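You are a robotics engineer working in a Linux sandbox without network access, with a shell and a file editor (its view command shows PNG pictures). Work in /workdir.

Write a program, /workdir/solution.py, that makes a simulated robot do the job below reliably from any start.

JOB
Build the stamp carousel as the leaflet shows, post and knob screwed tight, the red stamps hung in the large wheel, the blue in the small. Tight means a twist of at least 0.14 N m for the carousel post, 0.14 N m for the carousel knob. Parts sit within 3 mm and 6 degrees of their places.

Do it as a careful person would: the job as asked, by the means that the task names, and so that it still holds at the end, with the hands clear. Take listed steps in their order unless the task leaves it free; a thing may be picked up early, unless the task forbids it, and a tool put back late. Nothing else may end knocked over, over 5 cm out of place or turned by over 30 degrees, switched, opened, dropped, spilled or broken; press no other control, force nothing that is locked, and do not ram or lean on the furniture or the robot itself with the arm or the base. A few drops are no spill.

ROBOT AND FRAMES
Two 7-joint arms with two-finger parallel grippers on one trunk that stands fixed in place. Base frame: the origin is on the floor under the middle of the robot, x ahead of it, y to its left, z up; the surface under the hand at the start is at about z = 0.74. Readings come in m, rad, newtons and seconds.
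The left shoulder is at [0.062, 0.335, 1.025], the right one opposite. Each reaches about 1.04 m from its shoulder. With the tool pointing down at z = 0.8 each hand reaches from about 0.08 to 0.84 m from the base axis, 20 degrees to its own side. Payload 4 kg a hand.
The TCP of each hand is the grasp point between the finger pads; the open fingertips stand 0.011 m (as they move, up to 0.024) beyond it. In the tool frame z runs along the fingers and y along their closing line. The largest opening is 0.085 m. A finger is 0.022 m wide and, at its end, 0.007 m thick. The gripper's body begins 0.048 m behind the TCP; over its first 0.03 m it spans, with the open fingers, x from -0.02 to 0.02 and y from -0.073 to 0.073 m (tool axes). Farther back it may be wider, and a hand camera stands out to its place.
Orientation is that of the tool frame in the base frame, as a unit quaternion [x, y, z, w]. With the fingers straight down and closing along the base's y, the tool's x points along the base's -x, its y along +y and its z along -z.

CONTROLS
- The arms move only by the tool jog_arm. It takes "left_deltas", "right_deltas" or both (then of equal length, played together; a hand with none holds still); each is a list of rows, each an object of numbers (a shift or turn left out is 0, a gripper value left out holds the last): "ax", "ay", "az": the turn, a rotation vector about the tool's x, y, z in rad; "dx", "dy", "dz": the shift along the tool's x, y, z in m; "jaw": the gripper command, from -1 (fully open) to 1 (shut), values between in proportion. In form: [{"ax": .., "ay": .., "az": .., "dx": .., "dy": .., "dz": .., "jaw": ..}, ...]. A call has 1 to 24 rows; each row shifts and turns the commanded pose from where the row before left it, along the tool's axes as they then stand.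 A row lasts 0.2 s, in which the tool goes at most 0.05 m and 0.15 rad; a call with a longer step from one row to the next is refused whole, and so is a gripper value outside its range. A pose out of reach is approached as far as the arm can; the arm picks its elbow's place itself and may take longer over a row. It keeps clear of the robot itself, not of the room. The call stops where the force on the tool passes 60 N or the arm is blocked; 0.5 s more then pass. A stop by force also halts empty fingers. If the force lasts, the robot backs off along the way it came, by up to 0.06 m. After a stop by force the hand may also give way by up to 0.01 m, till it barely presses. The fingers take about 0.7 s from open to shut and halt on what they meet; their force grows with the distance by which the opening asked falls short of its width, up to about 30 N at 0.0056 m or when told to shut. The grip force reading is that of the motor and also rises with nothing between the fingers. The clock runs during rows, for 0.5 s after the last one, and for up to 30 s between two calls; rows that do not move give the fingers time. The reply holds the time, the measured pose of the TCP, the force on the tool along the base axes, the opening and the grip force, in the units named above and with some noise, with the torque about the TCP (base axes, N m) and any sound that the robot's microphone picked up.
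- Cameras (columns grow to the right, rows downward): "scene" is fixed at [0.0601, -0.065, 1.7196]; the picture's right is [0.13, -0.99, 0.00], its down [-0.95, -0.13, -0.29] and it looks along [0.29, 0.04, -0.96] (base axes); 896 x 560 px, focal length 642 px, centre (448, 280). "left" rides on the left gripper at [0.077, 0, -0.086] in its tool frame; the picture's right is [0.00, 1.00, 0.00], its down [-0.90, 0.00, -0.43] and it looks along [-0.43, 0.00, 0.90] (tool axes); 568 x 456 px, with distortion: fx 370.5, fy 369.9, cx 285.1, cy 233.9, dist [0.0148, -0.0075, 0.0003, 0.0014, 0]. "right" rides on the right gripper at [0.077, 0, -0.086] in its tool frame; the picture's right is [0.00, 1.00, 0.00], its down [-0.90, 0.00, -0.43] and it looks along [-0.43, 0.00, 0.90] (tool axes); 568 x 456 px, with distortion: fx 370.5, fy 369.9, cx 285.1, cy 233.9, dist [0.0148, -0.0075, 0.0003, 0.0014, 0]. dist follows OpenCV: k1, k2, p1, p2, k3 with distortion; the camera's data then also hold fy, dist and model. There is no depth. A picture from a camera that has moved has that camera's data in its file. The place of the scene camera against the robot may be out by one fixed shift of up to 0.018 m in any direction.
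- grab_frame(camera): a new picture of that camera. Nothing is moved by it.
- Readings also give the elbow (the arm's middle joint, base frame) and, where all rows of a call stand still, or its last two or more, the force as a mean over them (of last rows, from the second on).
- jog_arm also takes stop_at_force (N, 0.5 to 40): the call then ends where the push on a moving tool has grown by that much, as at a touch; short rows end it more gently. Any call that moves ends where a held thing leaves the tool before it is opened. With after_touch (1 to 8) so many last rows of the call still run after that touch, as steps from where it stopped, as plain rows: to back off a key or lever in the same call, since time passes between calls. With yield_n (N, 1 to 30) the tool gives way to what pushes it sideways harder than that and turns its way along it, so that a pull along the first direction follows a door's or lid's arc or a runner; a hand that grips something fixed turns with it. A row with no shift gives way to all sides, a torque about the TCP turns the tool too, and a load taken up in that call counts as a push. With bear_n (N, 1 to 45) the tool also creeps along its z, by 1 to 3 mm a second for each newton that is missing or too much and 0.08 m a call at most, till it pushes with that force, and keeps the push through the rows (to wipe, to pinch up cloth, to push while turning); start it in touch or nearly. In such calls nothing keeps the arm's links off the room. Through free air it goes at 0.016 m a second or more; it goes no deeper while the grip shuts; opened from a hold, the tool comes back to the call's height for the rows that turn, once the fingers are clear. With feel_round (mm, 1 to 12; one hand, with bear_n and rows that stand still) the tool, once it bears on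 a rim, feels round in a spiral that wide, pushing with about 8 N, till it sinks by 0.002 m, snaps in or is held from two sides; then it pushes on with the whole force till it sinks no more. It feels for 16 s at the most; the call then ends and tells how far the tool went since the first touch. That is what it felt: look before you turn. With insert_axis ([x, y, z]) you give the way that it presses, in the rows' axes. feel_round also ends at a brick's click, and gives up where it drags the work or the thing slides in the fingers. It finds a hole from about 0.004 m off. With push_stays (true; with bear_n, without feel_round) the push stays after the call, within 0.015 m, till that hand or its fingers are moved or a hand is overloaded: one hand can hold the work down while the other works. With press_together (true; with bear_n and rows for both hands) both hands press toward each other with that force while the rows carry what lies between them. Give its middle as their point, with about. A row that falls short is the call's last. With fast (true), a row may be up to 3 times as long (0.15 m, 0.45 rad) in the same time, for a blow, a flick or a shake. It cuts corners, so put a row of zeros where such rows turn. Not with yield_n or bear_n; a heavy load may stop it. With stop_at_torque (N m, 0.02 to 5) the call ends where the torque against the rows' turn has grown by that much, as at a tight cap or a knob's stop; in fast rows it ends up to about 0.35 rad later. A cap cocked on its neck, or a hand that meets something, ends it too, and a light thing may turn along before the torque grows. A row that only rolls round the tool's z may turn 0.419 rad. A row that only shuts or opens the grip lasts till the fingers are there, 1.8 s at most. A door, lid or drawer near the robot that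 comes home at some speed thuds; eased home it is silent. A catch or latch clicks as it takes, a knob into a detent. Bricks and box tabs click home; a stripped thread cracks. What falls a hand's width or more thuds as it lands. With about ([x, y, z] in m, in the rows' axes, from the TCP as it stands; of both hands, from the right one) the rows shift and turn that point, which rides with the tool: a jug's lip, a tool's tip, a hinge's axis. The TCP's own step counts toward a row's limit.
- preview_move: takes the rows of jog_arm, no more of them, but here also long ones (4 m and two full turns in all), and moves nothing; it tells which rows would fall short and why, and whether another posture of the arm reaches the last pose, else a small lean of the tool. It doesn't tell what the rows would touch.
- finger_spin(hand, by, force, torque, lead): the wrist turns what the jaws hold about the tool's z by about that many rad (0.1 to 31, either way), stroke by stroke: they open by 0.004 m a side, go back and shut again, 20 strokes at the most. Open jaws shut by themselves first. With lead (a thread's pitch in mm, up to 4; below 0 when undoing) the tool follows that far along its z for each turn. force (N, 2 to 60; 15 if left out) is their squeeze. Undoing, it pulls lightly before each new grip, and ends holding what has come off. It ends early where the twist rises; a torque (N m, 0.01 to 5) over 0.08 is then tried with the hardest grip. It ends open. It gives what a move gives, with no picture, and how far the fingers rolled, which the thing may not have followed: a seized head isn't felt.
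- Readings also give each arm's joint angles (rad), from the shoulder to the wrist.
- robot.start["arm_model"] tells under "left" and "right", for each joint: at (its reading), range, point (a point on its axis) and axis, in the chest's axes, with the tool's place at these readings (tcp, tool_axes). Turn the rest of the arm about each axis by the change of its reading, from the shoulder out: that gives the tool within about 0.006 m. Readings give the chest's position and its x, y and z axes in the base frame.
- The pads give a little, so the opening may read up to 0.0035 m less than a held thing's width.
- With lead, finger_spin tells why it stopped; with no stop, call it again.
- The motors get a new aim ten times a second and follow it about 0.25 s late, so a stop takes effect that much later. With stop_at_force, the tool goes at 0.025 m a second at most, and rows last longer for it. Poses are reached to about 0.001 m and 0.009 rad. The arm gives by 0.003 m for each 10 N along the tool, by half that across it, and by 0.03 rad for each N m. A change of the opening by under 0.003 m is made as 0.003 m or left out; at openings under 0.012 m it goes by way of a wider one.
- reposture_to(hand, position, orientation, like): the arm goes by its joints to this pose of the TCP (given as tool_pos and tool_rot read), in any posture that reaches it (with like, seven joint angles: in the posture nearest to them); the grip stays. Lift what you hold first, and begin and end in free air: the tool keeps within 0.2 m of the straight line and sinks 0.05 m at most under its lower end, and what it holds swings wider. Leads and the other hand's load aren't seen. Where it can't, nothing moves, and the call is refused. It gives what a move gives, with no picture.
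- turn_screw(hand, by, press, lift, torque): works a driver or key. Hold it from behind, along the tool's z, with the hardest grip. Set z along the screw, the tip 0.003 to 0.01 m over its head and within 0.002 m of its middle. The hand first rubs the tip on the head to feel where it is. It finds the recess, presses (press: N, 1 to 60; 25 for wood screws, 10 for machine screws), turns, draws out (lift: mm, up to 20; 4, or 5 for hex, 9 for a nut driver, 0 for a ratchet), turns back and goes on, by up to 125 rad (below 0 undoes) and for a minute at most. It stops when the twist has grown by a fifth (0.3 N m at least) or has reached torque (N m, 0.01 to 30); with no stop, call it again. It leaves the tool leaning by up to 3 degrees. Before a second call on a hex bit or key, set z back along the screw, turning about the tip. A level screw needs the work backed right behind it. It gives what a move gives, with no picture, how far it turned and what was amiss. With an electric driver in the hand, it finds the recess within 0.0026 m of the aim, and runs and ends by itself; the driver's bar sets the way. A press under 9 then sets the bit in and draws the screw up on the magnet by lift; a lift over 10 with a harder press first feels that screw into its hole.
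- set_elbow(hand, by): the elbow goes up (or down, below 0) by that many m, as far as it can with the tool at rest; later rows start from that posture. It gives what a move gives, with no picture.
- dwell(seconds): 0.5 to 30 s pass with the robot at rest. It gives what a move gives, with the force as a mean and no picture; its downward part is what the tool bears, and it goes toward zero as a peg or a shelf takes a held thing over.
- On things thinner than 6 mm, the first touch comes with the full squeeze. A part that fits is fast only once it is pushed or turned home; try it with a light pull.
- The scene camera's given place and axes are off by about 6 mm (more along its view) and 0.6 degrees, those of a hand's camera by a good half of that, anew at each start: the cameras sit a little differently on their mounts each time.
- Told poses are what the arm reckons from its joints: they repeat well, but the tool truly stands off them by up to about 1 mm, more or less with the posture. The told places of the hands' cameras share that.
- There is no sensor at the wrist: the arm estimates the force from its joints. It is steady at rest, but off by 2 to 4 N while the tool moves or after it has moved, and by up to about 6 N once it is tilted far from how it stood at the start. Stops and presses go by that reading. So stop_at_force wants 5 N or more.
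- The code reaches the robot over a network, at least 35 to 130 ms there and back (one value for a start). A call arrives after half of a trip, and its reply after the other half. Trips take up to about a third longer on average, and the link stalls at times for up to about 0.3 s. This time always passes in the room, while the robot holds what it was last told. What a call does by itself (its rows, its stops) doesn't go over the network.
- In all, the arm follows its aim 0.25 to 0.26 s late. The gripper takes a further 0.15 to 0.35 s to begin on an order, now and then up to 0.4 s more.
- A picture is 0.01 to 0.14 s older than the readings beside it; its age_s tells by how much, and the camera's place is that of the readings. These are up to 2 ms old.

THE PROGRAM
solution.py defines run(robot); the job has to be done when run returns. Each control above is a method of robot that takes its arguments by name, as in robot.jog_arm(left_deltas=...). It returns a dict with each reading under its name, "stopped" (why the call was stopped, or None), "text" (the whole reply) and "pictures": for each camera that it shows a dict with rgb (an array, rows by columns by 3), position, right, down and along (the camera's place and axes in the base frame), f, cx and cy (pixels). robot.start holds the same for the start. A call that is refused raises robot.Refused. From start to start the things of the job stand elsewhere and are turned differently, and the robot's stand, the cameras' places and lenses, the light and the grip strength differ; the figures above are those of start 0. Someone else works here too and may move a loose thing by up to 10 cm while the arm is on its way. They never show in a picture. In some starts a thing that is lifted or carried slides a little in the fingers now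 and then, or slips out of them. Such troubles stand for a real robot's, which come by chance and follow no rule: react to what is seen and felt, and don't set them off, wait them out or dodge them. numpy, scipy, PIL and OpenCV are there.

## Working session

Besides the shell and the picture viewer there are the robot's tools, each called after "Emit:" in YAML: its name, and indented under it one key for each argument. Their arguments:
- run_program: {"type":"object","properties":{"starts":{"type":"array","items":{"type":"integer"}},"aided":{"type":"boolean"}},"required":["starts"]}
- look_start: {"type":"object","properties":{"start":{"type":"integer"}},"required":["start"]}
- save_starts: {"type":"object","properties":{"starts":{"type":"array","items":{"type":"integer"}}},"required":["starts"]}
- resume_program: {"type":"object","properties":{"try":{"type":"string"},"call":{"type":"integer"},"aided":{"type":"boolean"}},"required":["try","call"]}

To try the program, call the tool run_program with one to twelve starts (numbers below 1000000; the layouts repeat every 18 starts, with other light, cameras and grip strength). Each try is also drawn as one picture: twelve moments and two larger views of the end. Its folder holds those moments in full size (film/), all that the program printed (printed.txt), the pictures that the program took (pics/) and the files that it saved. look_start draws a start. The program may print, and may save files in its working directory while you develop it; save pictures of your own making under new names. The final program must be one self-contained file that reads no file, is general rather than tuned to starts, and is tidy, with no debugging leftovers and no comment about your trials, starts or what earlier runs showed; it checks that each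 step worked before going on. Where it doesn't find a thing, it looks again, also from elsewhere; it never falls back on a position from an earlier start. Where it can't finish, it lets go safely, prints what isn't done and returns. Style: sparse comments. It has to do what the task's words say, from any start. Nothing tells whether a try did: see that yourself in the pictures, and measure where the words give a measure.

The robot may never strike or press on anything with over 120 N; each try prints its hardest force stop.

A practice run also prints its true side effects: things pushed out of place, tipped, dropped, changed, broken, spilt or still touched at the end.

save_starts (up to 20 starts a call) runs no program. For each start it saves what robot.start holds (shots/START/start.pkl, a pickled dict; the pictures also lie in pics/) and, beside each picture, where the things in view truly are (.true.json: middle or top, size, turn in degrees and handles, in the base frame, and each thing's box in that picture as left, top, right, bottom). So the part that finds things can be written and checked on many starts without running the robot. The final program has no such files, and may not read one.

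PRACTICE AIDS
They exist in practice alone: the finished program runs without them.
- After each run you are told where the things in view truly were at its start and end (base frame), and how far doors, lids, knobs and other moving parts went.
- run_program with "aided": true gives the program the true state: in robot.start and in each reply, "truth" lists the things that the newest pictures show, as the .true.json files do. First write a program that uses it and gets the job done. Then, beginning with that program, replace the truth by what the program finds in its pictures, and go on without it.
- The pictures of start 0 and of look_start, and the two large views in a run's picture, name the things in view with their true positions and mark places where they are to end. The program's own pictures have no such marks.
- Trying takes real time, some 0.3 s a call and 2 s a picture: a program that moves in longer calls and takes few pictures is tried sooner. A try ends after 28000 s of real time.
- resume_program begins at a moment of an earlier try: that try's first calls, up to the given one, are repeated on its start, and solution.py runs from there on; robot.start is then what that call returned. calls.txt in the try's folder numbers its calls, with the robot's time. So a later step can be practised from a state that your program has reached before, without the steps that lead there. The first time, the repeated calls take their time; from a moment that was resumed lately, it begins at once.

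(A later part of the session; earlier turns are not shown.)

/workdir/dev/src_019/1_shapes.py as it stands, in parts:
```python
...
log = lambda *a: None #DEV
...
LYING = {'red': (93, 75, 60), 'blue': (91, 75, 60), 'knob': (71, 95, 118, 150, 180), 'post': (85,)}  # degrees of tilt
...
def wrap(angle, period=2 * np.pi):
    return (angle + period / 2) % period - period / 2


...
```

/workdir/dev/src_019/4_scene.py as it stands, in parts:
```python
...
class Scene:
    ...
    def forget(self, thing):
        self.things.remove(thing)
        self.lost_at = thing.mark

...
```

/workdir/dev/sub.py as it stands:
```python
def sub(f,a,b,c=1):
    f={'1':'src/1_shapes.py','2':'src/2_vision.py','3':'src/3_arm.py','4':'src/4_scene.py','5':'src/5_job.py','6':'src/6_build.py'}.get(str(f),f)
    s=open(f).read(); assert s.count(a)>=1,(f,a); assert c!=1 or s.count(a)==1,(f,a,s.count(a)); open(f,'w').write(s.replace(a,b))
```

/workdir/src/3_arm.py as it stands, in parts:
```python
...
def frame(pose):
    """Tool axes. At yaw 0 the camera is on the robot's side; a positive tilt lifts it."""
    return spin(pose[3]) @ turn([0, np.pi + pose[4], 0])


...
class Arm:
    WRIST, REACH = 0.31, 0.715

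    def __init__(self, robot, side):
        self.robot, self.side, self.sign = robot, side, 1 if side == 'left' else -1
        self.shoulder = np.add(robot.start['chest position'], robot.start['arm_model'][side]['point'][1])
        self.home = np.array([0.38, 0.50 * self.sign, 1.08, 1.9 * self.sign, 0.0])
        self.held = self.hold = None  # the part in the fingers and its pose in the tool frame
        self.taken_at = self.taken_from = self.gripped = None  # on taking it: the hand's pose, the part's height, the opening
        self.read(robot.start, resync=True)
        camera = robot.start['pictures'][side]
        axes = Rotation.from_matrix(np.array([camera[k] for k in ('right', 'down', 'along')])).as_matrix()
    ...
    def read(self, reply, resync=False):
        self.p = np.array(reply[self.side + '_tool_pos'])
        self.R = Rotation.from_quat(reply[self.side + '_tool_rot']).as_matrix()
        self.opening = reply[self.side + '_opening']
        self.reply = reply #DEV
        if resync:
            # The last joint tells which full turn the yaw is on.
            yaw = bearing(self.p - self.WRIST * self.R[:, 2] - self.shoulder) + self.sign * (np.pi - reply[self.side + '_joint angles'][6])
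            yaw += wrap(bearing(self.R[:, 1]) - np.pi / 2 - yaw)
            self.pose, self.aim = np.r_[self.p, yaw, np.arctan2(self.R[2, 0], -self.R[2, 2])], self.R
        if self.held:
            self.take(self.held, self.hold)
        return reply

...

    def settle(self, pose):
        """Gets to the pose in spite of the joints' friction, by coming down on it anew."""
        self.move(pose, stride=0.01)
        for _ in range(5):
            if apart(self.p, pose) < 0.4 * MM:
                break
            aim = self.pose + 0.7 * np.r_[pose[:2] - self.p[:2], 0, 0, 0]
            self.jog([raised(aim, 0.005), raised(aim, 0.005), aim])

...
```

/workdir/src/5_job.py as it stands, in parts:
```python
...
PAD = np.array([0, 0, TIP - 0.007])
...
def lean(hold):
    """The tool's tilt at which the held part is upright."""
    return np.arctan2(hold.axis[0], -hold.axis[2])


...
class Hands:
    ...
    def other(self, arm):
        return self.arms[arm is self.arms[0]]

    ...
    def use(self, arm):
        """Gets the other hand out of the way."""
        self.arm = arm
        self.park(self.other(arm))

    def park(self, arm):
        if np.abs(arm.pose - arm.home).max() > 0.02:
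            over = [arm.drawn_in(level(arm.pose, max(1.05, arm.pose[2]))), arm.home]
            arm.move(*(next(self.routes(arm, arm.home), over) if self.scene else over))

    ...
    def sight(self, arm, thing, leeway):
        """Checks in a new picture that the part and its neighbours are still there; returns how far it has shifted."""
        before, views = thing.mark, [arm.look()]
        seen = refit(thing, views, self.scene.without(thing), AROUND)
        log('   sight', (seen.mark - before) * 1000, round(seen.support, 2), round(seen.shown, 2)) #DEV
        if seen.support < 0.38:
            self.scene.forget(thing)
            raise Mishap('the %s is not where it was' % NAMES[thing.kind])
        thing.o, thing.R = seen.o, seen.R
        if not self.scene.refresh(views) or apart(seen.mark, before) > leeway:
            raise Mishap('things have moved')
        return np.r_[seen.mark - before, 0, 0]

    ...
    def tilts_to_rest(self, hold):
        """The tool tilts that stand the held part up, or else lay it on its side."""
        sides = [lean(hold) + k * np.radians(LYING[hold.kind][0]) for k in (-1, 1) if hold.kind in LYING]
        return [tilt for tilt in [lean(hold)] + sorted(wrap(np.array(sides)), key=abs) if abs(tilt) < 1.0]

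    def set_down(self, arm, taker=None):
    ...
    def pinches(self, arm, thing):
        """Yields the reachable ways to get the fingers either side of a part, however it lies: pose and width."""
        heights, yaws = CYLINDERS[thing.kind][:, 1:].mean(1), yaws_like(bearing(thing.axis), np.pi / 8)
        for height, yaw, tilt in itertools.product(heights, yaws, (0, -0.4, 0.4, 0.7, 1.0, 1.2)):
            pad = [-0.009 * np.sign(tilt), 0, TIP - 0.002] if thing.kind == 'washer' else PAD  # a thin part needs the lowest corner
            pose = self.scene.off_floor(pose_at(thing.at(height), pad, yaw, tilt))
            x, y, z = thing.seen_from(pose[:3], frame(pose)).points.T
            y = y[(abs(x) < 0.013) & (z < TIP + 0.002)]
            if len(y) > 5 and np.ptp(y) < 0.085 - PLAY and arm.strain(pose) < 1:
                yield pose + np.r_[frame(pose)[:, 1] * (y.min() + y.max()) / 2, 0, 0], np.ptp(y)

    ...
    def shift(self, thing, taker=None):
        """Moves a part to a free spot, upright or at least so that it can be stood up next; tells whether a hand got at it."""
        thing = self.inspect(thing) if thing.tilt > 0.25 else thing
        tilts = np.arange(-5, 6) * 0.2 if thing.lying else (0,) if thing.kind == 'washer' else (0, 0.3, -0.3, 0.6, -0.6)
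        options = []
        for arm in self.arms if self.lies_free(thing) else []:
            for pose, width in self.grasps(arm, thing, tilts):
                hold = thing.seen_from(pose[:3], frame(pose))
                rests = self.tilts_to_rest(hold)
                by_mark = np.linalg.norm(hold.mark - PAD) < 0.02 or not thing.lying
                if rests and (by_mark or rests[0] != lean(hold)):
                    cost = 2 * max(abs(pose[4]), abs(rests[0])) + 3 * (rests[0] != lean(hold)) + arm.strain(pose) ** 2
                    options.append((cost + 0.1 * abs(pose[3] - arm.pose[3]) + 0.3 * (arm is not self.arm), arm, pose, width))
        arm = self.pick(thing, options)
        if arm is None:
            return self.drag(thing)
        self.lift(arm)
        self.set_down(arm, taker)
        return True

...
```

```bash
cd /workdir && cat src/1_shapes.py src/4_scene.py
```

```text
"""Builds the stamp carousel: washer, large wheel, red stamps, post, washer, small wheel, blue stamps, knob.

The parts are found by fitting their outlines to the hand cameras' pictures, which also
calibrates the cameras. A pose of a hand is (x, y, z, yaw, tilt); its fingers always close level.
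"""
import contextlib
import copy
import functools
import itertools

import cv2
import numpy as np
from scipy.ndimage import gaussian_filter1d
from scipy.spatial.transform import Rotation

log = lambda *a: None #DEV
MM = 0.001
UP = np.array([0.0, 0.0, 1.0])
TABLE = 0.74
MAT_HALF, MAT_THICKNESS, MAT_FROM_BASE = np.array([0.15, 0.30]), 0.009, np.array([-0.02, 0.0, 0.0])
LEAFLET_WIDTH, LEAFLET_TOP, LEAFLET_LEAN = 0.42, 0.28, np.radians(26)
PEG_HEIGHT = 0.008
PITCH = 1.25  # of the threads, in mm a turn


def stamp_shape(tint, foot):
    return [(tint, [(11, 44), (11, 56), (7, 62)]), ('plain', [(4.5, 17), (4.5, 30), (4.5, 44)]),
            ('plain', [(foot - 1, 0), (foot, 2.5), (foot, 13), (4.5, 17)])]


# Convex pieces of revolution: a tint and a profile of (radius, height) in mm. The first is the one looked for.
SHAPES = {
    'red': stamp_shape('red', 14),
    'blue': stamp_shape('blue', 12),
    'washer': [('brass', [(6, 0), (14, 0), (14, 5)])],
    'knob': [('dark', [(10, 16), (15, 19), (15, 29), (9, 33)]), ('brass', [(8, 0), (8, 16)])],
    'post': [('brass', [(12.5, 50), (12.5, 65)]), ('steel', [(8, 0), (8, 25), (8, 50)]), ('steel', [(8, 65), (8, 76)]),
             ('steel', [(5, 76), (5, 103), (4, 114)])],
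    'large': [('light', [(35, 0), (55, 0), (75, 0), (75, 6.5)]), ('steel', [(15, 5), (15, 22)])],
    'small': [('light', [(35, 0), (53, 0), (53, 6.5)]), ('steel', [(15, 5), (15, 22)])],
    'base': [('dark', [(55, 0), (55, 10), (9, 26)]), ('steel', [(9, 26), (9, 80)]),
             ('steel', [(5, 80), (5, 108), (4, 120)])],
    'peg': [('plain', [(10, 0), (10, 8)]), ('plain', [(4, 8), (4, 20)])],
    'cup': [('plain', [(16, 0), (16, 14)])],
    'mat': [],
}
PARTS = {'large': 1, 'small': 1, 'red': 6, 'blue': 4, 'washer': 2, 'post': 1, 'knob': 1}
NAMES = {'large': 'large wheel', 'small': 'small wheel', 'red': 'red stamp', 'blue': 'blue stamp', 'washer': 'washer',
         'post': 'post', 'knob': 'knob'}
WHEELS = {'large': (75, 60, 6), 'small': (53, 38, 4)}  # radius and slot circle in mm, number of slots
LYING = {'red': (93, 75, 60), 'blue': (91, 75, 60), 'knob': (71, 95, 118, 150, 180), 'post': (85,)}  # degrees of tilt
# How each material differs from its surroundings, in the logarithms of red, green and blue.
TINTS = {'red': (1, -1, 0), 'blue': (-1, 0, 1), 'brass': (0.5, 0.5, -1), 'mat': (-1, 0, 1),
         'light': (0.3, 0.3, 0.4), 'dark': (-0.4, -0.35, -0.25), 'rim': (0, 0, 0), 'plain': (0, 0, 0), 'steel': (0, 0, 0)}
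TRUST = {'plain': 0.6, 'steel': 0.15}
VIVID = {'red': 0.3, 'blue': 0.35}  # the least tint of these paints


def turn(vector):
    return Rotation.from_rotvec(vector).as_matrix()


def spin(angle):
    return turn(angle * UP)


def heading(angle):
    return np.array([np.cos(angle), np.sin(angle), 0.0])


def bearing(v):
    return np.arctan2(v[1], v[0])


def unit(v):
    return v / (np.linalg.norm(v, axis=-1, keepdims=True) + 1e-12)


def wrap(angle, period=2 * np.pi):
    return (angle + period / 2) % period - period / 2


def apart(a, b):
    return np.hypot(a[0] - b[0], a[1] - b[1])


def arc(radius, z, angles):
    """Points in metres and outward normals, side by side."""
    c, s, one = np.cos(angles), np.sin(angles), np.ones(len(angles))
    return np.c_[radius * MM * c, radius * MM * s, z * MM * one, c, s, 0 * one]


def circle(count):
    return np.arange(count) * 2 * np.pi / count


def wheel_edges(radius, pitch, slots):
    side = np.linspace(pitch + 2, radius - 6, 3)
    sector = np.vstack([arc(radius, 6.5, np.linspace(10 / radius, 2 * np.pi / slots - 10 / radius, 16)),
                        arc(5.5, 5, np.linspace(np.pi / 2, 3 * np.pi / 2, 7)) * [1, 1, 1, -1, -1, 1] + [pitch * MM, 0, 0, 0, 0, 0],
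                        [(x * MM, k * 5.5 * MM, 5 * MM, 0, -k, 0) for x in side for k in (-1, 1)]])
    rim = np.vstack([(sector.reshape(-1, 3) @ spin(a).T).reshape(-1, 6) for a in circle(slots)])
    return [('rim', rim), ('dark', arc(5.5, 22, circle(16)))]


def mat_edges():
    x, y = MAT_HALF
    return [('mat', np.array([(k * x, v, 0, k, 0, 0) for k in (-1, 1) for v in np.arange(0.01 - y, y, 0.01)]
                             + [(u, k * y, 0, 0, k, 0) for k in (-1, 1) for u in np.arange(0.01 - x, x, 0.01)]))]


EDGES = {'mat': mat_edges(), **{kind: wheel_edges(*size) for kind, size in WHEELS.items()}}
HULLS = {kind: [np.vstack([arc(r, z, circle(int(32 + r)))[:, :3] for r, z in profile]) for _, profile in pieces]
         for kind, pieces in SHAPES.items()}
CYLINDERS = {kind: MM * np.array([(max(p)[0], p[0][1], p[-1][1]) for _, p in pieces]).reshape(-1, 3)
             for kind, pieces in SHAPES.items()}
MARKS = {kind: MM * np.mean([z for r, z in pieces[0][1] if r == max(pieces[0][1])[0]]) if pieces else 0.0
         for kind, pieces in SHAPES.items()}


class Thing:
    """A part or fixture; its origin is the middle of its underside."""
    riders = ()  # things that are fitted along with it, in its frame

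    def __init__(self, kind, o, R=None):
        self.kind, self.o, self.R = kind, np.array(o, float), np.eye(3) if R is None else R
        self.loose = kind in PARTS

    def place(self, points):
        return points @ self.R.T + self.o

    def at(self, height):
        return self.o + height * self.axis

    @property
    def axis(self):
        return self.R[:, 2]

    @property
    def tilt(self):
        return np.arccos(np.clip(self.R[2, 2], -1, 1))

    @property
    def lying(self):
        return self.kind in LYING and self.tilt > 0.25

    @property
    def yaw(self):
        return bearing(self.R[:, 0])

    @property
    def mark(self):
        return self.at(MARKS[self.kind])

    @property
    def points(self):
        return self.place(np.vstack(HULLS[self.kind]))

    @property
    def bottom(self):
        return self.points[:, 2].min()

    @property
    def top(self):
        return self.points[:, 2].max()

    @property
    def radius(self):
        return CYLINDERS[self.kind][:, 0].max()

    def seen_from(self, p, R):
        return Thing(self.kind, (self.o - p) @ R, R.T @ self.R)

    def shift(self, twist, pivot):
        R = turn(twist[3:])
        self.o, self.R = pivot + R @ (self.o - pivot) + twist[:3], R @ self.R


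def solids(things):
    """The things as cylinders: origins, axes, and (radius, bottom, top)."""
    counts = [len(CYLINDERS[t.kind]) for t in things]
    return (np.repeat(np.reshape([t.o for t in things], (-1, 3)), counts, 0),
            np.repeat(np.reshape([t.axis for t in things], (-1, 3)), counts, 0),
            np.vstack([np.zeros((0, 3))] + [CYLINDERS[t.kind] for t in things]))


def tip_depth(opening):
    return MM * (np.sqrt(57.1 ** 2 - (opening / 2 / MM - 5.6) ** 2) - 32.8)


def finger_boxes(opening):
    """(x0, x1, y0, y1, z0, z1) in the tool frame, in metres."""
    h, t = opening / 2 / MM, tip_depth(opening) / MM
    half = np.array([(-11, 11, h, h + 7, t - 38, t), (-11, 11, h, h + 14, t - 38, t - 7),
                     (-19, 19, h - 2, h + 32, t - 58, t - 36), (-20, 20, 0, max(h + 35, 69), -70, t - 56)])
    return MM * np.vstack([half, half * [1, 1, -1, -1, 1, 1]])


# ---------------------------------------------------------------- the scene

AROUND = [0.005 * heading(a) for a in circle(5)]


@functools.lru_cache
def hand_points(opening):
    """The gripper, camera and wrist as points in the tool frame."""
    body = MM * np.array([(-28, 28, -70, 70, -100, -70), (-60, -30, -22, 22, -122, -76), (58, 102, -19, 19, -118, -76),
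                          (30, 80, -50, 50, -166, -136)])
    grids = [itertools.product(*(np.linspace(a, b, int(abs(b - a) / step) + 2) for a, b in box.reshape(3, 2)))
             for boxes, step in ((finger_boxes(opening), 0.007), (body, 0.012)) for box in boxes]
    wrist = [arc(42 if z > -240 else 58, z, circle(24))[:, :3] for z in range(-370, -90, 12)]
    return np.vstack([list(itertools.chain(*grids))] + wrist)


class Scene:
    def __init__(self, base):
        self.base, self.mat = base, Thing('mat', base.o + MAT_FROM_BASE)
        self.things, self.leaflet, self.lost_at = [base], None, None

    def loose(self, *kinds):
        return [t for t in self.things if t.loose and t.kind in (kinds or PARTS)]

    def missing(self, kind):
        return PARTS[kind] - sum(t.kind == kind for t in self.things)

    @property
    def complete(self):
        return not any(map(self.missing, PARTS))

    def forget(self, thing):
        self.things.remove(thing)
        self.lost_at = thing.mark

    def without(self, *things):
        return [t for t in self.things if t not in things]

    def inset(self, points):
        """How far inside the mat's edge the points are."""
        return (MAT_HALF - abs((points - self.mat.o) @ self.mat.R)[..., :2]).min(-1)

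    def floor(self, points):
        return self.mat.o[2] - MAT_THICKNESS * (self.inset(points) < 0)

    def leaflet_gap(self, points):
        if self.leaflet is None:
            return np.ones(np.shape(points)[:-1])
        local = (points - self.leaflet[0]) @ self.leaflet[1]
        return np.max([local[..., 2] * np.sin(LEAFLET_LEAN) - local[..., 0] * np.cos(LEAFLET_LEAN) - 0.002,
                       abs(local[..., 1]) - LEAFLET_WIDTH / 2 - 0.03, local[..., 2] - LEAFLET_TOP], 0)

    def gap(self, points, cylinders):
        """The least distance from the points to any thing, up to 3 cm."""
        origins, axes, sizes = cylinders
        middle, reach = origins + axes * sizes[:, 1:].mean(1, keepdims=True), np.hypot(sizes[:, 0], sizes[:, 2] - sizes[:, 1])
        near = np.maximum(points.min(0) - middle, middle - points.max(0)).max(1) < reach + 0.03
        offset = points[:, None] - origins[near]
        height, (radius, bottom, top) = (offset * axes[near]).sum(2), sizes[near].T
        radial = np.sqrt(np.maximum((offset * offset).sum(2) - height ** 2, 0)) - radius
        distance = np.hypot(np.maximum(radial, 0), np.maximum(np.maximum(bottom - height, height - top), 0))
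        return min(distance.min(initial=0.03), self.leaflet_gap(points).min())

    def gaps(self, poses, opening, hold=None, ignore=(), height=-0.002):
        """The clearance of a hand and what it holds, pose by pose; none if they are not that high over the floor."""
        shape, cylinders = hand_points(round(opening, 3)), solids(self.without(*ignore))
        shape = shape if hold is None else np.vstack([shape, hold.points])
        for pose in poses:
            points = shape @ frame(pose).T + pose[:3]
            yield self.gap(points, cylinders) if (points[:, 2] - self.floor(points)).min() > height else 0.0

    def off_floor(self, pose):
        """The pose, raised as far as the fingertips need to stay off the floor."""
        tips = pose[:3] + TIP * frame(pose)[:, 2]
        return raised(pose, max(0.0, self.floor(tips) + 0.0012 + 0.011 * abs(np.sin(pose[4])) - tips[2]))

    def find_leaflet(self, views):
        """Its lower edge is the straight line behind the mat where the wood ends."""
        cell, table = 0.002, self.mat.o[2] - MAT_THICKNESS
        corner = self.mat.o[:2] + [MAT_HALF[0] + 0.008, -0.45]
        plans = [view.plan('mat', table, corner, (0.16, 0.9), cell) for view in views]
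        edge = sum(seen * np.tanh(np.gradient(cv2.GaussianBlur(flat, None, 1), axis=0) / 0.05) for flat, seen in plans)
        edge = (edge / (sum(seen for _, seen in plans) + 0.5)).astype(np.float32)
        lines = []
        for slope in np.arange(-0.3, 0.3, 0.005):
            shear = np.array([[1, 0, 0], [slope, 1, -slope * edge.shape[1] / 2]])
            line = cv2.warpAffine(edge, shear, edge.shape[::-1], flags=cv2.INTER_LINEAR | cv2.WARP_INVERSE_MAP)
            line = cv2.blur(line, (int(LEAFLET_WIDTH / cell), 1), borderType=cv2.BORDER_CONSTANT)
            i, j = np.unravel_index(line.argmax(), line.shape)
            lines.append((line[i, j], i + slope * (j - edge.shape[1] / 2), j, slope))
        score, i, j, slope = max(lines)
        if score > 0.2:
            self.leaflet = np.r_[corner + cell * np.array([i, j]), table], spin(-np.arctan(slope))

    def guesses(self, kind, view, spot, tilts):
        """The resting poses that would show the part at this spot of the view."""
        for tilt, ground in itertools.product(tilts, self.mat.o[2] - np.array([0, MAT_THICKNESS])):
            yaws = circle(8) / WHEELS[kind][2] if kind in WHEELS else circle(16 if 0 < tilt < 180 else 1)
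            for yaw, rest in itertools.product(yaws, (0, PEG_HEIGHT) if kind == 'washer' else (0,)):
                thing = Thing(kind, np.zeros(3), spin(yaw) @ turn([0, np.radians(tilt), 0]))
                z = ground + rest - thing.bottom + thing.mark[2]
                thing.o = view.C + (spot - view.C) * (z - view.C[2]) / (spot[2] - view.C[2]) - thing.mark
                if abs(self.floor(np.array([thing.o, thing.mark])) - ground).min() < MM or abs(self.inset(thing.o)) < 0.006:
                    yield thing

    def identify(self, kind, view, spot, views):
        """The best pose for a part seen at this spot, upright or else tipped."""
        others, views = self.without(), [view] + nearest_views([v for v in views if v is not view], spot, 4)

        def best(guesses, count, freedom):
            ranked = sorted((t for t in guesses if not self.overlaps(t, others)), key=lambda t: -support(match(t, views[:3], others, 3)))
            return [fit(t, views, others, freedom, (5, 3, 1.5)) for t in ranked[:count]]
        fits = best(self.guesses(kind, view, spot, [0]), 2, standing(kind))
        if max((t.support for t in fits), default=0) < 0.6:
            tipped = best(self.guesses(kind, view, spot, LYING.get(kind, [0])), 6, TIPPED)
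            fits += [t for t in tipped if t.tilt > 0.04 and self.floor(t.points).min() - 0.004 < t.bottom < self.floor(t.points).max() + 0.011]
        return max(fits, key=lambda t: t.support - 0.08 * (t.tilt > 0.01), default=None)

    def overlaps(self, thing, others):
        size, others = CYLINDERS[thing.kind][0, 0], [t for t in others if t.kind not in ('peg', 'cup')]
        core = thing.at(np.linspace(0, CYLINDERS[thing.kind].max(0)[2], 10)[1:-1, None])
        return (any(np.linalg.norm(t.mark - thing.mark) < 0.7 * (size + CYLINDERS[t.kind][0, 0]) for t in others)
                or self.gap(core, solids([t for t in others if t.kind != 'base'])) == 0)

    def detect(self, views, least=0.45):
        """Looks for the parts that are not accounted for."""
        for kind in filter(self.missing, PARTS):
            spots = sorted(((*spot, view) for view in views for spot in round_spots(view, kind, self.mat.o[2])), key=lambda s: -s[0])
            found, tried = [], []
            for _, spot, view in spots:
                known = solids([t for t in self.things + found if t.kind == kind or not (kind in VIVID or t.kind == 'peg')])
                behind = spot + (spot - view.C) * (spot[2] - TABLE) / (view.C[2] - spot[2])
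                if (self.inset(spot) < -0.25 or self.leaflet_gap(spot) < 0 or any(apart(spot, s) < 0.004 for s in tried)
                        or hidden(behind[None], view.C, *known, MM).any()):
                    continue
                tried.append(spot)
                thing = self.identify(kind, view, spot, views)
                log('   try', kind, round(_, 2), spot, thing and (thing.o, round(np.degrees(thing.tilt)), round(float(thing.support), 2), round(float(thing.shown), 1))) #DEV
                if thing and thing.support > least and self.leaflet_gap(thing.mark) > 0.002 and not self.overlaps(thing, self.things):
                    rivals = [t for t in found if self.overlaps(thing, [t])]
                    found = [t for t in found if t not in rivals] + [max(rivals + [thing], key=lambda t: t.support)]
                if len(tried) - len(found) > 6 or sum(t.support > 0.6 for t in found) >= self.missing(kind):
                    break
            self.things += sorted(found, key=lambda t: -t.support)[:self.missing(kind)]

    def refresh(self, views):
        """Follows loose parts that have shifted and forgets those that are gone; tells whether all are still there."""
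        count = len(self.things)
        for thing in self.loose():
            near, others = nearest_views(views, thing.mark, 3), self.without(thing)
            matches = match(thing, near, others, 2.5)
            if sum(m.shown for m in matches) > 0.7 and support(matches) < 0.4:
                seen = refit(thing, near, others, AROUND)
                log('   refresh', thing.kind, thing.o, (seen.o - thing.o) * 1000, round(support(matches), 2), round(seen.support, 2), round(seen.shown, 2)) #DEV
                if seen.support > 0.55:
                    thing.o, thing.R = seen.o, seen.R
                elif seen.support < 0.33:
                    self.forget(thing)
        return len(self.things) == count
```

```bash
cd /workdir && cat src/2_vision.py; cat dev/sub.py dev/cur.py dev/joints.py
```

```text
# ---------------------------------------------------------------- pictures

class View:
    """A hand camera's picture. Its pose comes from the tool's, which is told more exactly, and from the calibrated mount."""

    def __init__(self, picture, arm):
        self.rgb = picture['rgb']
        self.arm, self.tool, self.opening = arm, (arm.p, arm.R), arm.opening
        self.f = np.array([picture['f'], picture.get('fy', picture['f'])])
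        self.centre = np.array([picture['cx'], picture['cy']]) - 0.5
        self.dist = np.array(picture.get('dist', np.zeros(5)), float)
        self.nudge = np.zeros(6)
        self.update()

    def update(self):
        twist, (p, R), (place, axes) = self.arm.eye + self.nudge, self.tool, self.arm.mount
        self.C, self.R = p + R @ (place + twist[:3] @ axes), turn(twist[3:]).T @ axes @ R.T
        covered = np.zeros(self.rgb.shape[:2], np.uint8)
        for box in finger_boxes(self.opening):
            corners = np.array(list(itertools.product(*box.reshape(3, 2)))) @ R.T + p
            cv2.fillConvexPoly(covered, cv2.convexHull(self.project(corners).astype(np.int32)), 1)
        covered[[0, -1]] = covered[:, [0, -1]] = 1
        self.clear = cv2.dilate(covered, np.ones((11, 11))) == 0

    def project(self, points):
        c = (points - self.C) @ self.R.T
        x, y = (c[..., :2] / np.maximum(c[..., 2:], 0.01)).T
        k1, k2, p1, p2, k3 = self.dist
        r = np.minimum(x * x + y * y, 2.0)
        gain = 1 + r * (k1 + r * (k2 + r * k3))
        bent = [x * gain + 2 * p1 * x * y + p2 * (r + 2 * x * x), y * gain + p1 * (r + 2 * y * y) + 2 * p2 * x * y]
        return np.stack(bent, -1) * self.f + self.centre

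    def sees(self, points):
        u, v = np.clip(self.project(points), 0, np.array(self.clear.shape[::-1]) - 1).astype(int).T
        return self.clear[v, u] & ((points - self.C) @ self.R[2] > 0.03)

    def plan(self, tint, z, corner, size, cell):
        """One tint as seen on the level plane z, rows along x and columns along y, and where it is seen."""
        K = np.array([[self.f[0], 0, self.centre[0]], [0, self.f[1], self.centre[1]], [0, 0, 1]])
        H = K @ self.R @ np.c_[[0, cell, 0], [cell, 0, 0], np.r_[corner, z] - self.C]
        shape = tuple(int(s / cell) for s in size[::-1])
        layers = np.dstack([np.log(self.rgb + np.float32(12)) @ np.float32(TINTS[tint]), self.clear.astype(np.float32)])
        flat = cv2.warpPerspective(layers, H, shape, flags=cv2.INTER_LINEAR | cv2.WARP_INVERSE_MAP, borderMode=cv2.BORDER_REPLICATE)
        ahead = H[2, 0] * np.arange(shape[0]) + H[2, 1] * np.arange(shape[1])[:, None] + H[2, 2] > 0.03
        return flat[..., 0], (flat[..., 1] > 0.99) & ahead


def outline(view, thing):
    """Yields stretches of the outline: points, their outward normals in the picture, tint, piece."""
    for piece, hull in enumerate(HULLS[thing.kind]):
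        if piece == 0 and thing.kind in WHEELS:
            continue
        points = thing.place(hull)
        uv = view.project(points)
        order = cv2.convexHull(uv.astype(np.float32), returnPoints=False)[:, 0]
        order = np.r_[order, order[0]]
        steps = np.diff(uv[order], axis=0)
        run = np.r_[0, np.cumsum(np.hypot(*steps.T))]
        marks = np.linspace(0, run[-1], int(np.clip(run[-1] / 3, 8, 120)), endpoint=False)
        side = np.minimum(np.searchsorted(run, marks, 'right'), len(steps)) - 1
        yield (np.stack([np.interp(marks, run, c) for c in points[order].T], 1), unit(steps[side, ::-1] * [1, -1]),
               SHAPES[thing.kind][piece][0], piece)
    for piece, (tint, edge) in enumerate(EDGES.get(thing.kind, [])):
        points, normals = thing.place(edge[:, :3]), edge[:, 3:] @ thing.R.T
        far = (tint == 'dark') | ((unit(view.C - points) * normals).sum(1) < 0.03)
        points, normals = points[far], normals[far]
        along = view.project(points + 1e-4 * np.cross(thing.axis, normals)) - view.project(points)
        yield points, unit(along[:, ::-1] * [-1, 1]), tint, piece


def hidden(points, camera, origins, axes, sizes, margin):
    """For each point and cylinder, whether the cylinder stands between the point and the camera."""
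    start, way = points[:, None] - origins, (camera - points)[:, None]
    height, climb = (start * axes).sum(2), (way * axes).sum(2) + 1e-12
    start, way = start - height[..., None] * axes, way - climb[..., None] * axes
    ends = (sizes[:, 1] - margin / 2 - height) / climb, (sizes[:, 2] + margin / 2 - height) / climb
    near, far = np.maximum(np.minimum(*ends), 0), np.minimum(np.maximum(*ends), 1)
    closest = np.clip(-(start * way).sum(2) / ((way * way).sum(2) + 1e-12), near, far)
    return (near < far) & (np.linalg.norm(start + closest[..., None] * way, axis=2) < sizes[:, 0] + margin)


def find_edges(view, uv, normals, tints, reach):
    """Searches along the normals; gives each edge's offset in pixels and its strength from 0 to 1."""
    steps = np.arange(-reach - 4, reach + 4.01, 0.5)
    profile = 0.0
    for side in (-1, 0, 1):
        grid = ((uv + side * normals[:, ::-1] * [1, -1])[:, None] + steps[:, None] * normals[:, None]).astype(np.float32)
        profile = profile + cv2.remap(view.rgb, grid, None, cv2.INTER_LINEAR, borderMode=cv2.BORDER_REPLICATE) / 3
    fall = -gaussian_filter1d(np.log(profile + 12), 2, axis=1, order=1)
    score = np.where(tints.any(1)[:, None], (fall * tints[:, None]).sum(2), 0.6 * np.linalg.norm(fall, axis=2))
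    rows = np.arange(len(uv))
    best = np.argmax(score * np.exp(-0.5 * (steps / reach) ** 2) * (abs(steps) <= reach), 1)
    slope = gaussian_filter1d(profile, 2, axis=1, order=1)
    slope = (slope * unit(slope[rows, best])[:, None]).sum(2)
    window = np.clip(best[:, None] + np.arange(-3, 4), 1, len(steps) - 2)
    peak = window[rows, np.argmax(slope[rows[:, None], window], 1)]
    a, b, c = (slope[rows, peak + k] for k in (-1, 0, 1))
    offset = steps[peak] + 0.25 * np.clip((a - c) / np.minimum(a - 2 * b + c, -1e-6), -1, 1)
    return offset, np.clip((score[rows, best] - 0.008) / 0.02, 0, 1) * (b >= a) * (b >= c)


class Match:
    """The edges found within reach (mm) of a thing's outline in one view."""

    def __init__(self, view, thing, others, reach):
        self.view, self.thing, self.shown = view, thing, 0.0
        if thing.kind != 'mat' and not 0.03 < (thing.mark - view.C) @ view.R[2] < 0.6:
            return
        stretches = list(outline(view, thing))
        points, normals = (np.vstack([s[k] for s in stretches]) for k in (0, 1))
        counts = [len(s[0]) for s in stretches]
        piece = np.repeat([s[3] for s in stretches], counts)
        keep = view.sees(points) & (np.linalg.norm(points - view.C, axis=1) < 0.6)
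        if keep.sum() < 8:
            return
        own = hidden(points, view.C, *solids([thing]), 0.7 * MM) & (piece[:, None] != np.arange(len(SHAPES[thing.kind])))
        keep &= ~(own[:, 1:] if thing.kind in WHEELS else own).any(1)
        keep[keep] = ~hidden(points[keep], view.C, *solids(others), 2 * MM).any(1)
        if keep.sum() < 8:
            return
        self.shown = keep[piece == 0].mean()
        self.points, self.normals, self.piece = points[keep], normals[keep], piece[keep]
        self.trust = np.repeat([TRUST.get(s[2], 1.0) for s in stretches], counts)[keep]
        tints = np.repeat([TINTS[s[2]] for s in stretches], counts, 0)[keep]
        self.reach = max(2, round(reach * MM * view.f[0] / np.linalg.norm(self.points - view.C, axis=1).mean()))
        self.offset, self.strength = find_edges(view, view.project(self.points), self.normals, tints, self.reach)

    def gradient(self, pivot):
        """How the outline moves along its normals, in pixels, for a twist of the thing about the pivot."""
        c = (self.points - self.view.C) @ self.view.R.T
        n = self.normals * self.view.f
        g = (np.c_[n, -(n * c[:, :2]).sum(1) / c[:, 2]] / c[:, 2:]) @ self.view.R
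        return np.c_[g, np.cross(self.points - pivot, g)]


def match(thing, views, others, reach):
    group = [thing] + [Thing(t.kind, thing.place(t.o)) for t in thing.riders]
    matches = (Match(view, t, [o for o in others + group if o is not t], reach) for t in group for view in views)
    return [m for m in matches if m.shown > 0]


def support(matches):
    """The share of the outline that lies on edges."""
    hits = sum(m.trust @ (m.strength * np.exp(-(m.offset / m.reach) ** 2)) for m in matches)
    return hits / (sum(m.trust.sum() for m in matches) + 10)


def solve(J, matches, so_far):
    """A robust step for unknowns of unit prior spread."""
    offset = np.concatenate([m.offset for m in matches])
    weight = np.concatenate([m.strength * m.trust for m in matches])
    reach = np.concatenate([np.full(len(m.offset), m.reach) for m in matches])
    step = np.zeros(len(so_far))
    for share in (1, 0.65, 0.45, 0.3):
        w = weight / (1 + ((offset - J @ step) / (share * reach)) ** 2) ** 2
        step = np.linalg.solve((J.T * w) @ J + np.eye(len(step)), J.T @ (w * offset) - so_far)
    return step


def slack(xy=0.0, z=0.0, tilt=0.0, yaw=0.0):
    return np.diag([xy, xy, z, tilt, tilt, yaw])


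TIPPED = slack(xy=0.005, z=0.003, tilt=0.15, yaw=0.15)


def standing(kind):
    return slack(xy=0.005, yaw=0.1 * (kind in EDGES))


def fit(thing, views, others, freedom, reaches, pivot=None):
    """A copy of the thing moved onto the edges, with its support and the share of it that is in view."""
    thing, so_far = copy.copy(thing), np.zeros(freedom.shape[1])
    pivot = thing.mark if pivot is None else pivot
    for reach in reaches:
        matches = match(thing, views, others, reach)
        if matches:
            step = solve(np.vstack([m.gradient(pivot) for m in matches]) @ freedom, matches, so_far)
            so_far += step
            thing.shift(freedom @ step, pivot)
    matches = match(thing, views, others, 1.2)
    thing.support, thing.shown = support(matches), sum(m.shown for m in matches if m.thing is thing)
    return thing


def refit(thing, views, others, shifts=()):
    """Like fit, for a part that rests as before; it also tries from the given shifts and, for a wheel, turned."""
    turns = np.arange(-4, 4) * np.pi / 4 / WHEELS[thing.kind][2] if thing.kind in WHEELS else [0]
    freedom = slack(xy=0.002, yaw=0.08 * (thing.kind in WHEELS or thing.tilt > 0.25))
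    best = fit(thing, views, others, freedom, (3, 2, 1.2))
    for shift in (np.zeros(2), *shifts):
        if best.support > 0.62 and (shift.any() or thing.kind not in WHEELS):
            break
        for angle in turns:
            start = copy.copy(thing)
            start.shift(np.r_[shift[:2], 0, 0, 0, angle], thing.mark)
            seen = fit(start, views, others, freedom, (5, 3, 1.2))
            best = seen if seen.support > best.support + 0.015 else best
    return best


def nearest_views(views, point, count):
    return sorted(views, key=lambda v: np.linalg.norm(v.C - point) + (not v.sees(point[None])[0]))[:count]


def calibrate(arm, views, things, reaches):
    """Adjusts the arm's camera and the things' places together."""
    spread = np.r_[np.repeat([0.004, 0.008], 3), np.tile(np.repeat([0.0003, 0.0006], 3), len(views)),
                   np.concatenate([np.diag(standing(t.kind)) for t in things])]
    first = 6 + 6 * len(views)
    so_far = np.r_[arm.eye, np.concatenate([v.nudge for v in views]), np.zeros(6 * len(things))] / (spread + 1e-12)
    for reach in reaches:
        rows, matches = [], []
        for i, thing in enumerate(things):
            for m in match(thing, views, [t for t in things if t is not thing], reach):
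                J, k = np.zeros((len(m.points), len(spread))), 6 + 6 * views.index(m.view)
                J[:, first + 6 * i:first + 6 * i + 6] = m.gradient(thing.o)
                J[:, :6] = J[:, k:k + 6] = -(m.gradient(m.view.C).reshape(-1, 3) @ m.view.R.T).reshape(-1, 6)
                rows.append(J * spread)
                matches.append(m)
        step = solve(np.vstack(rows), matches, so_far)
        so_far += step
        step = step * spread
        arm.eye = arm.eye + step[:6]
        for view, nudge in zip(views, step[6:first].reshape(-1, 6)):
            view.nudge += nudge
            view.update()
        for thing, twist in zip(things, step[first:].reshape(-1, 6)):
            thing.shift(twist, thing.o)


def round_spots(view, kind, ground):
    """Discs of the kind's tint and size in the picture: (score, point)."""
    tint, radius, z = SHAPES[kind][0][0], CYLINDERS[kind][0, 0], ground + MARKS[kind]
    cell, corner = max(radius / 18, 0.0016), view.C[:2] - 0.42
    flat, seen = view.plan(tint, z, corner, (0.84, 0.84), cell)
    gx, gy = np.gradient(cv2.GaussianBlur(flat, None, 1.4))
    gain = seen / np.sqrt(gx ** 2 + gy ** 2 + np.float32(0.04) ** 2)
    n = int(radius / cell) + 4
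    x, y = np.mgrid[-n:n + 1, -n:n + 1]
    r = np.hypot(x, y) + 1e-6
    ring = np.exp(-0.5 * (r - radius / cell - 0.4) ** 2)
    ring /= ring.sum()
    score = -cv2.filter2D(gx * gain, -1, ring * x / r) - cv2.filter2D(gy * gain, -1, ring * y / r)
    score *= cv2.GaussianBlur(flat, None, 2) > VIVID.get(tint, -np.inf)
    peaks = np.argwhere((score > 0.3) & (score == cv2.dilate(score, np.ones((n, n)))))
    return [(score[i, j], np.r_[corner + cell * np.array([i, j]), z]) for i, j in peaks]
def sub(f,a,b,c=1):
    f={'1':'src/1_shapes.py','2':'src/2_vision.py','3':'src/3_arm.py','4':'src/4_scene.py','5':'src/5_job.py','6':'src/6_build.py'}.get(str(f),f)
    s=open(f).read(); assert s.count(a)>=1,(f,a); assert c!=1 or s.count(a)==1,(f,a,s.count(a)); open(f,'w').write(s.replace(a,b))
exec(open('dev/lib.py').read())
exec(''.join(open(f).read() for f in sorted(glob.glob('src/*.py'))))
log=print
import types
sys.modules['snap']=types.ModuleType('snap'); sys.modules['snap'].__dict__.update(View=View,Thing=Thing,Scene=Scene,Arm=Arm,Builder=Builder)
def state(name):
    B=pickle.load(open('runs/%s/B_%s.pkl'%tuple(name.rsplit('_',1)),'rb'))
    class Rb:
        start=records('runs/'+name.rsplit('_',1)[0])[0][2]
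        class Refused(Exception): pass
    fresh=Builder(Rb)
    for k,v in fresh.__dict__.items(): B.__dict__.setdefault(k,v)
    for a,f in zip(B.arms,fresh.arms):
        for k,v in f.__dict__.items(): a.__dict__.setdefault(k,v)
    return B
def view_of(B,R,i):
    side=R[i][1]['camera']; arm=[a for a in B.arms if a.side==side][0]
    j=i
    while side+'_tool_pos' not in R[j][2]: j-=1
    a=copy.copy(arm); a.held=None; a.read(R[j][2],True); v=View(R[i][2]['pictures'][side],a); return v
import pickle,glob,sys,numpy as np
np.set_printoptions(precision=2,suppress=True,linewidth=200)
def recs(d):
    with open(d+'/rec.pkl','rb') as f:
        while True:
            try: yield pickle.load(f)
            except Exception: return
for d in sorted(sum((glob.glob('runs/'+a+'_*') for a in sys.argv[1:]),[])):
    J={'left':[],'right':[]}; fs=0; j1=0
    for i,(n,k,r) in enumerate(recs(d)):
        if n=='preview_move' and 'fall short' in r.get('text',''): fs+=1; j1+='joint 1 ' in r['text']
        for s in J:
            if s+'_joint angles' in r: J[s].append([i]+list(r[s+'_joint angles'])+list(r[s+'_tool_pos']))
    out=[]
    for s in J:
        a=np.array(J[s]); neg=a[a[:,2]<0]
        out.append('%s min j2 %.2f max|j1| %.2f'%(s[0],a[:,2].min(),abs(a[:,1]).max())+(' first neg at %d %s (%d)'%(neg[0,0],neg[0,8:],len(neg)) if len(neg) else ''))
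    print(d[5:],'short',fs,j1,' | '.join(out))
```

```bash
cd /workdir && cp -r src dev/src_020 && python - <<'E'
exec(open('dev/sub.py').read())
sub(3,"""        self.opening = reply[self.side + '_opening']
""","""        self.opening, self.joints = reply[self.side + '_opening'], reply[self.side + '_joint angles']
""")
sub(3,"(np.pi - reply[self.side + '_joint angles'][6])","(np.pi - self.joints[6])")
sub(3,"""    WRIST, REACH = 0.31, 0.715
""","""    WRIST, REACH = 0.31, 0.715
    POSTURE = [-0.335, 0.12, 0.176, 1.62, -0.02, 1.4, 1.758]
""")
sub(3,"""    def settle(self, pose):
""","""    def unwind(self):
        \"\"\"Takes the usual posture with the hand at home.\"\"\"
        with contextlib.suppress(self.robot.Refused):
            self.read(self.robot.reposture_to(hand=self.side, position=self.home[:3].tolist(), like=self.POSTURE,
                                              orientation=Rotation.from_matrix(frame(self.home)).as_quat().tolist()), resync=True)
        log('unwound', self.side, self.pose, self.joints) #DEV

    def settle(self, pose):
""")
sub(5,"""        \"\"\"Gets the other hand out of the way.\"\"\"
        self.arm = arm
        self.park(self.other(arm))
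""","""        \"\"\"Gets the other hand out of the way, and this arm out of a posture that would run its shoulder into its stop.\"\"\"
        self.arm = arm
        self.park(self.other(arm))
        if not arm.held and (arm.joints[1] < -0.25 or abs(arm.joints[0]) > 2):
            self.park(arm)
            arm.unwind()
""")
sub(2,"self.shown = keep[piece == 0].mean()","self.shown = max(keep[piece == 0].mean(), 0.01)")
sub(5,"""        if seen.support < 0.38:
            self.scene.forget(thing)
""","""        if seen.support < 0.38 and seen.shown <= 0.1:
            return np.zeros(5)
        if seen.support < 0.38:
            self.scene.forget(thing)
""")
sub(5,"""        \"\"\"The tool tilts that stand the held part up, or else lay it on its side.\"\"\"
        sides = [lean(hold) + k * np.radians(LYING[hold.kind][0]) for k in (-1, 1) if hold.kind in LYING]
        return [tilt for tilt in [lean(hold)] + sorted(wrap(np.array(sides)), key=abs) if abs(tilt) < 1.0]
""","""        \"\"\"The tool tilts that stand the held part up, unless it is held by its foot, or else lay it on its side.\"\"\"
        upright = [lean(hold)] * bool((hold.mark - PAD) @ hold.axis < 0.02)
        sides = [lean(hold) + k * np.radians(LYING[hold.kind][0]) for k in (-1, 1) if hold.kind in LYING]
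        return [tilt for tilt in upright + sorted(wrap(np.array(sides)), key=abs) if abs(tilt) < 1.0]
""")
sub(5,"""                by_mark = np.linalg.norm(hold.mark - PAD) < 0.02 or not thing.lying
                if rests and (by_mark or rests[0] != lean(hold)):
""","""                if rests:
""")
sub(5,"(0, -0.4, 0.4, 0.7, 1.0, 1.2)","(0, 0.2, -0.4, 0.4, 0.7, 1.0, 1.2)")
E
cat dev/t_drag.py; grep -v '   try' runs/020_start119/log.txt | cut -c1-220 | grep -v -e '   slot' -e 'no way' | awk '$1>=350 && $1<=395'
```

```text
exec(open('dev/cur.py').read())
class Stop(Exception): pass
def plan(B,thing):
    t0=time.time()
    B.inspect=lambda t:t
    def travel(arm,goal,then=(),opening=None):
        a=copy.copy(arm); a.pose=a.home
        ok=next(B.routes(a,goal,opening),None) is not None
        print('  travel',arm.side,goal,'route',ok,'opening',opening, 'n then',len(then)); 
        if ok:
            for p in then: print('      ',p)
            print('      room', B.room(then[0],opening,ignore=[thing],way=-frame(then[0])[:,2])); raise Stop
        return False
    B.travel=travel
    try: print('  ->',B.shift(thing))
    except Stop: pass
    print('  %.1fs'%(time.time()-t0))
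if __name__=='__main__':
    B=state('016_start15_426'); t=[t for t in B.scene.loose('red')][0]; print('red',t.o,t.axis); plan(B,t)
    B=state('016_start15_374'); t=[t for t in B.scene.loose('red') if t.tilt>1][0]; print('red',t.o,t.axis); plan(B,t)
    B=state('016_start3_951'); t=[t for t in B.scene.loose('blue')][0]; print('blue',t.o,t.axis); plan(B,t)
    B=state('016_start11_349'); t=[t for t in B.scene.loose('washer')][0]; print('washer',t.o,t.axis); plan(B,t)
    B=state('016_start11_313'); t=[t for t in B.scene.loose('washer')][0]; print('washer',t.o,t.axis); plan(B,t)
    B=state('016_start3_597'); t=[t for t in B.scene.loose('small')][0]; print('small',t.o,t.axis); plan(B,t)
 350  665    sight [0.209 0.021 0.   ] 0.88 1.0
 352  667    grip 0.0292 [ 0.416  0.    42.305] [ 0.028 -0.171  0.001] 0.82
 354  668    hold [ 0.172 -0.053  0.   ] 0.0 [0.47 0.41 0.44 0.4  0.21 0.4  0.46 0.47] 0.57
 358  678    hold [-0.123  0.02   0.   ] 0.0 [0.75 0.76 0.76 0.44 0.26 0.77 0.76 0.75] 0.57
 358  678    track small [ 0.103 -0.182] -0.9 0.77 0.33
 360  681       short right [ 0.473  0.01   1.017 -1.908  0.   ] [ 0.114 -2.006  0.395] [-1.6, 1.3, -1.0] 
 364  686 mount knob right [ 0.472  0.009  1.018 -1.906 -0.001] off [-0.131 -0.039]
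 366  689    lowered 0.49758521066256556 [1.5, -0.5, 5.7]
 367  746       | fingers rolled: 4.747
 367  746       | strokes: 7
 367  746    spun 4.747 7 [0.461 0.015 1.004] 0.0 the grip shut on nothing
 367  746 Trouble: the knob slipped out of the fingers.
 367  746 search 0 ['knob'] [0.461 0.015 0.986]
 372  753       short right [ 0.478  0.083  1.    -0.285  0.   ] [ 2.012 -0.988  0.2  ] [-2.2, 1.1, -1.1] 
 376  756    track large [-1.593 -1.025] 36.5 0.85 0.8
 376  756    track small [-0.735 -0.342] 9.9 0.58 0.91
 376  756    on the spindle? knob [0.472 0.008 0.966] 0.792993957962871
 378  764 pick knob right [ 0.472  0.008  1.007 -1.833  0.   ] room 0.0209 22
 379  764    sight [-0.133  0.539  0.   ] 0.87 1.0
 381  767    sight [-0.162  0.015  0.   ] 0.86 1.0
 383  769    grip 0.0296 [-0.284 -0.    41.416] [-0.054 -0.178  0.   ] 0.79
 384  770    lowered -1.2146435864863747 [0.5, -0.2, -1.3]
 385  819       | fingers rolled: 12.566
 385  819       | strokes: 5
 385  819    spun 12.566 5 [0.471 0.009 1.006] 0.0439 None
 387  879       | fingers rolled: 12.566
 387  879       | strokes: 5
 387  879    spun 12.566 5 [0.471 0.009 1.003] 0.0439 None
 389  932       | fingers rolled: 7.837
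 389  932       | strokes: 5
 389  932    spun 7.837 5 [0.471 0.009 1.003] 0.0435 the twist at the wrist rose to the torque asked for
 391  947       | fingers rolled: 0.035
 391  947       | strokes: 2
 391  947    spun 0.035 2 [0.472 0.009 1.002] 0.0439 the twist at the wrist rose to the torque asked for
 394  949    mounted [0.242 0.11  0.   ] 0.76 1.0
```

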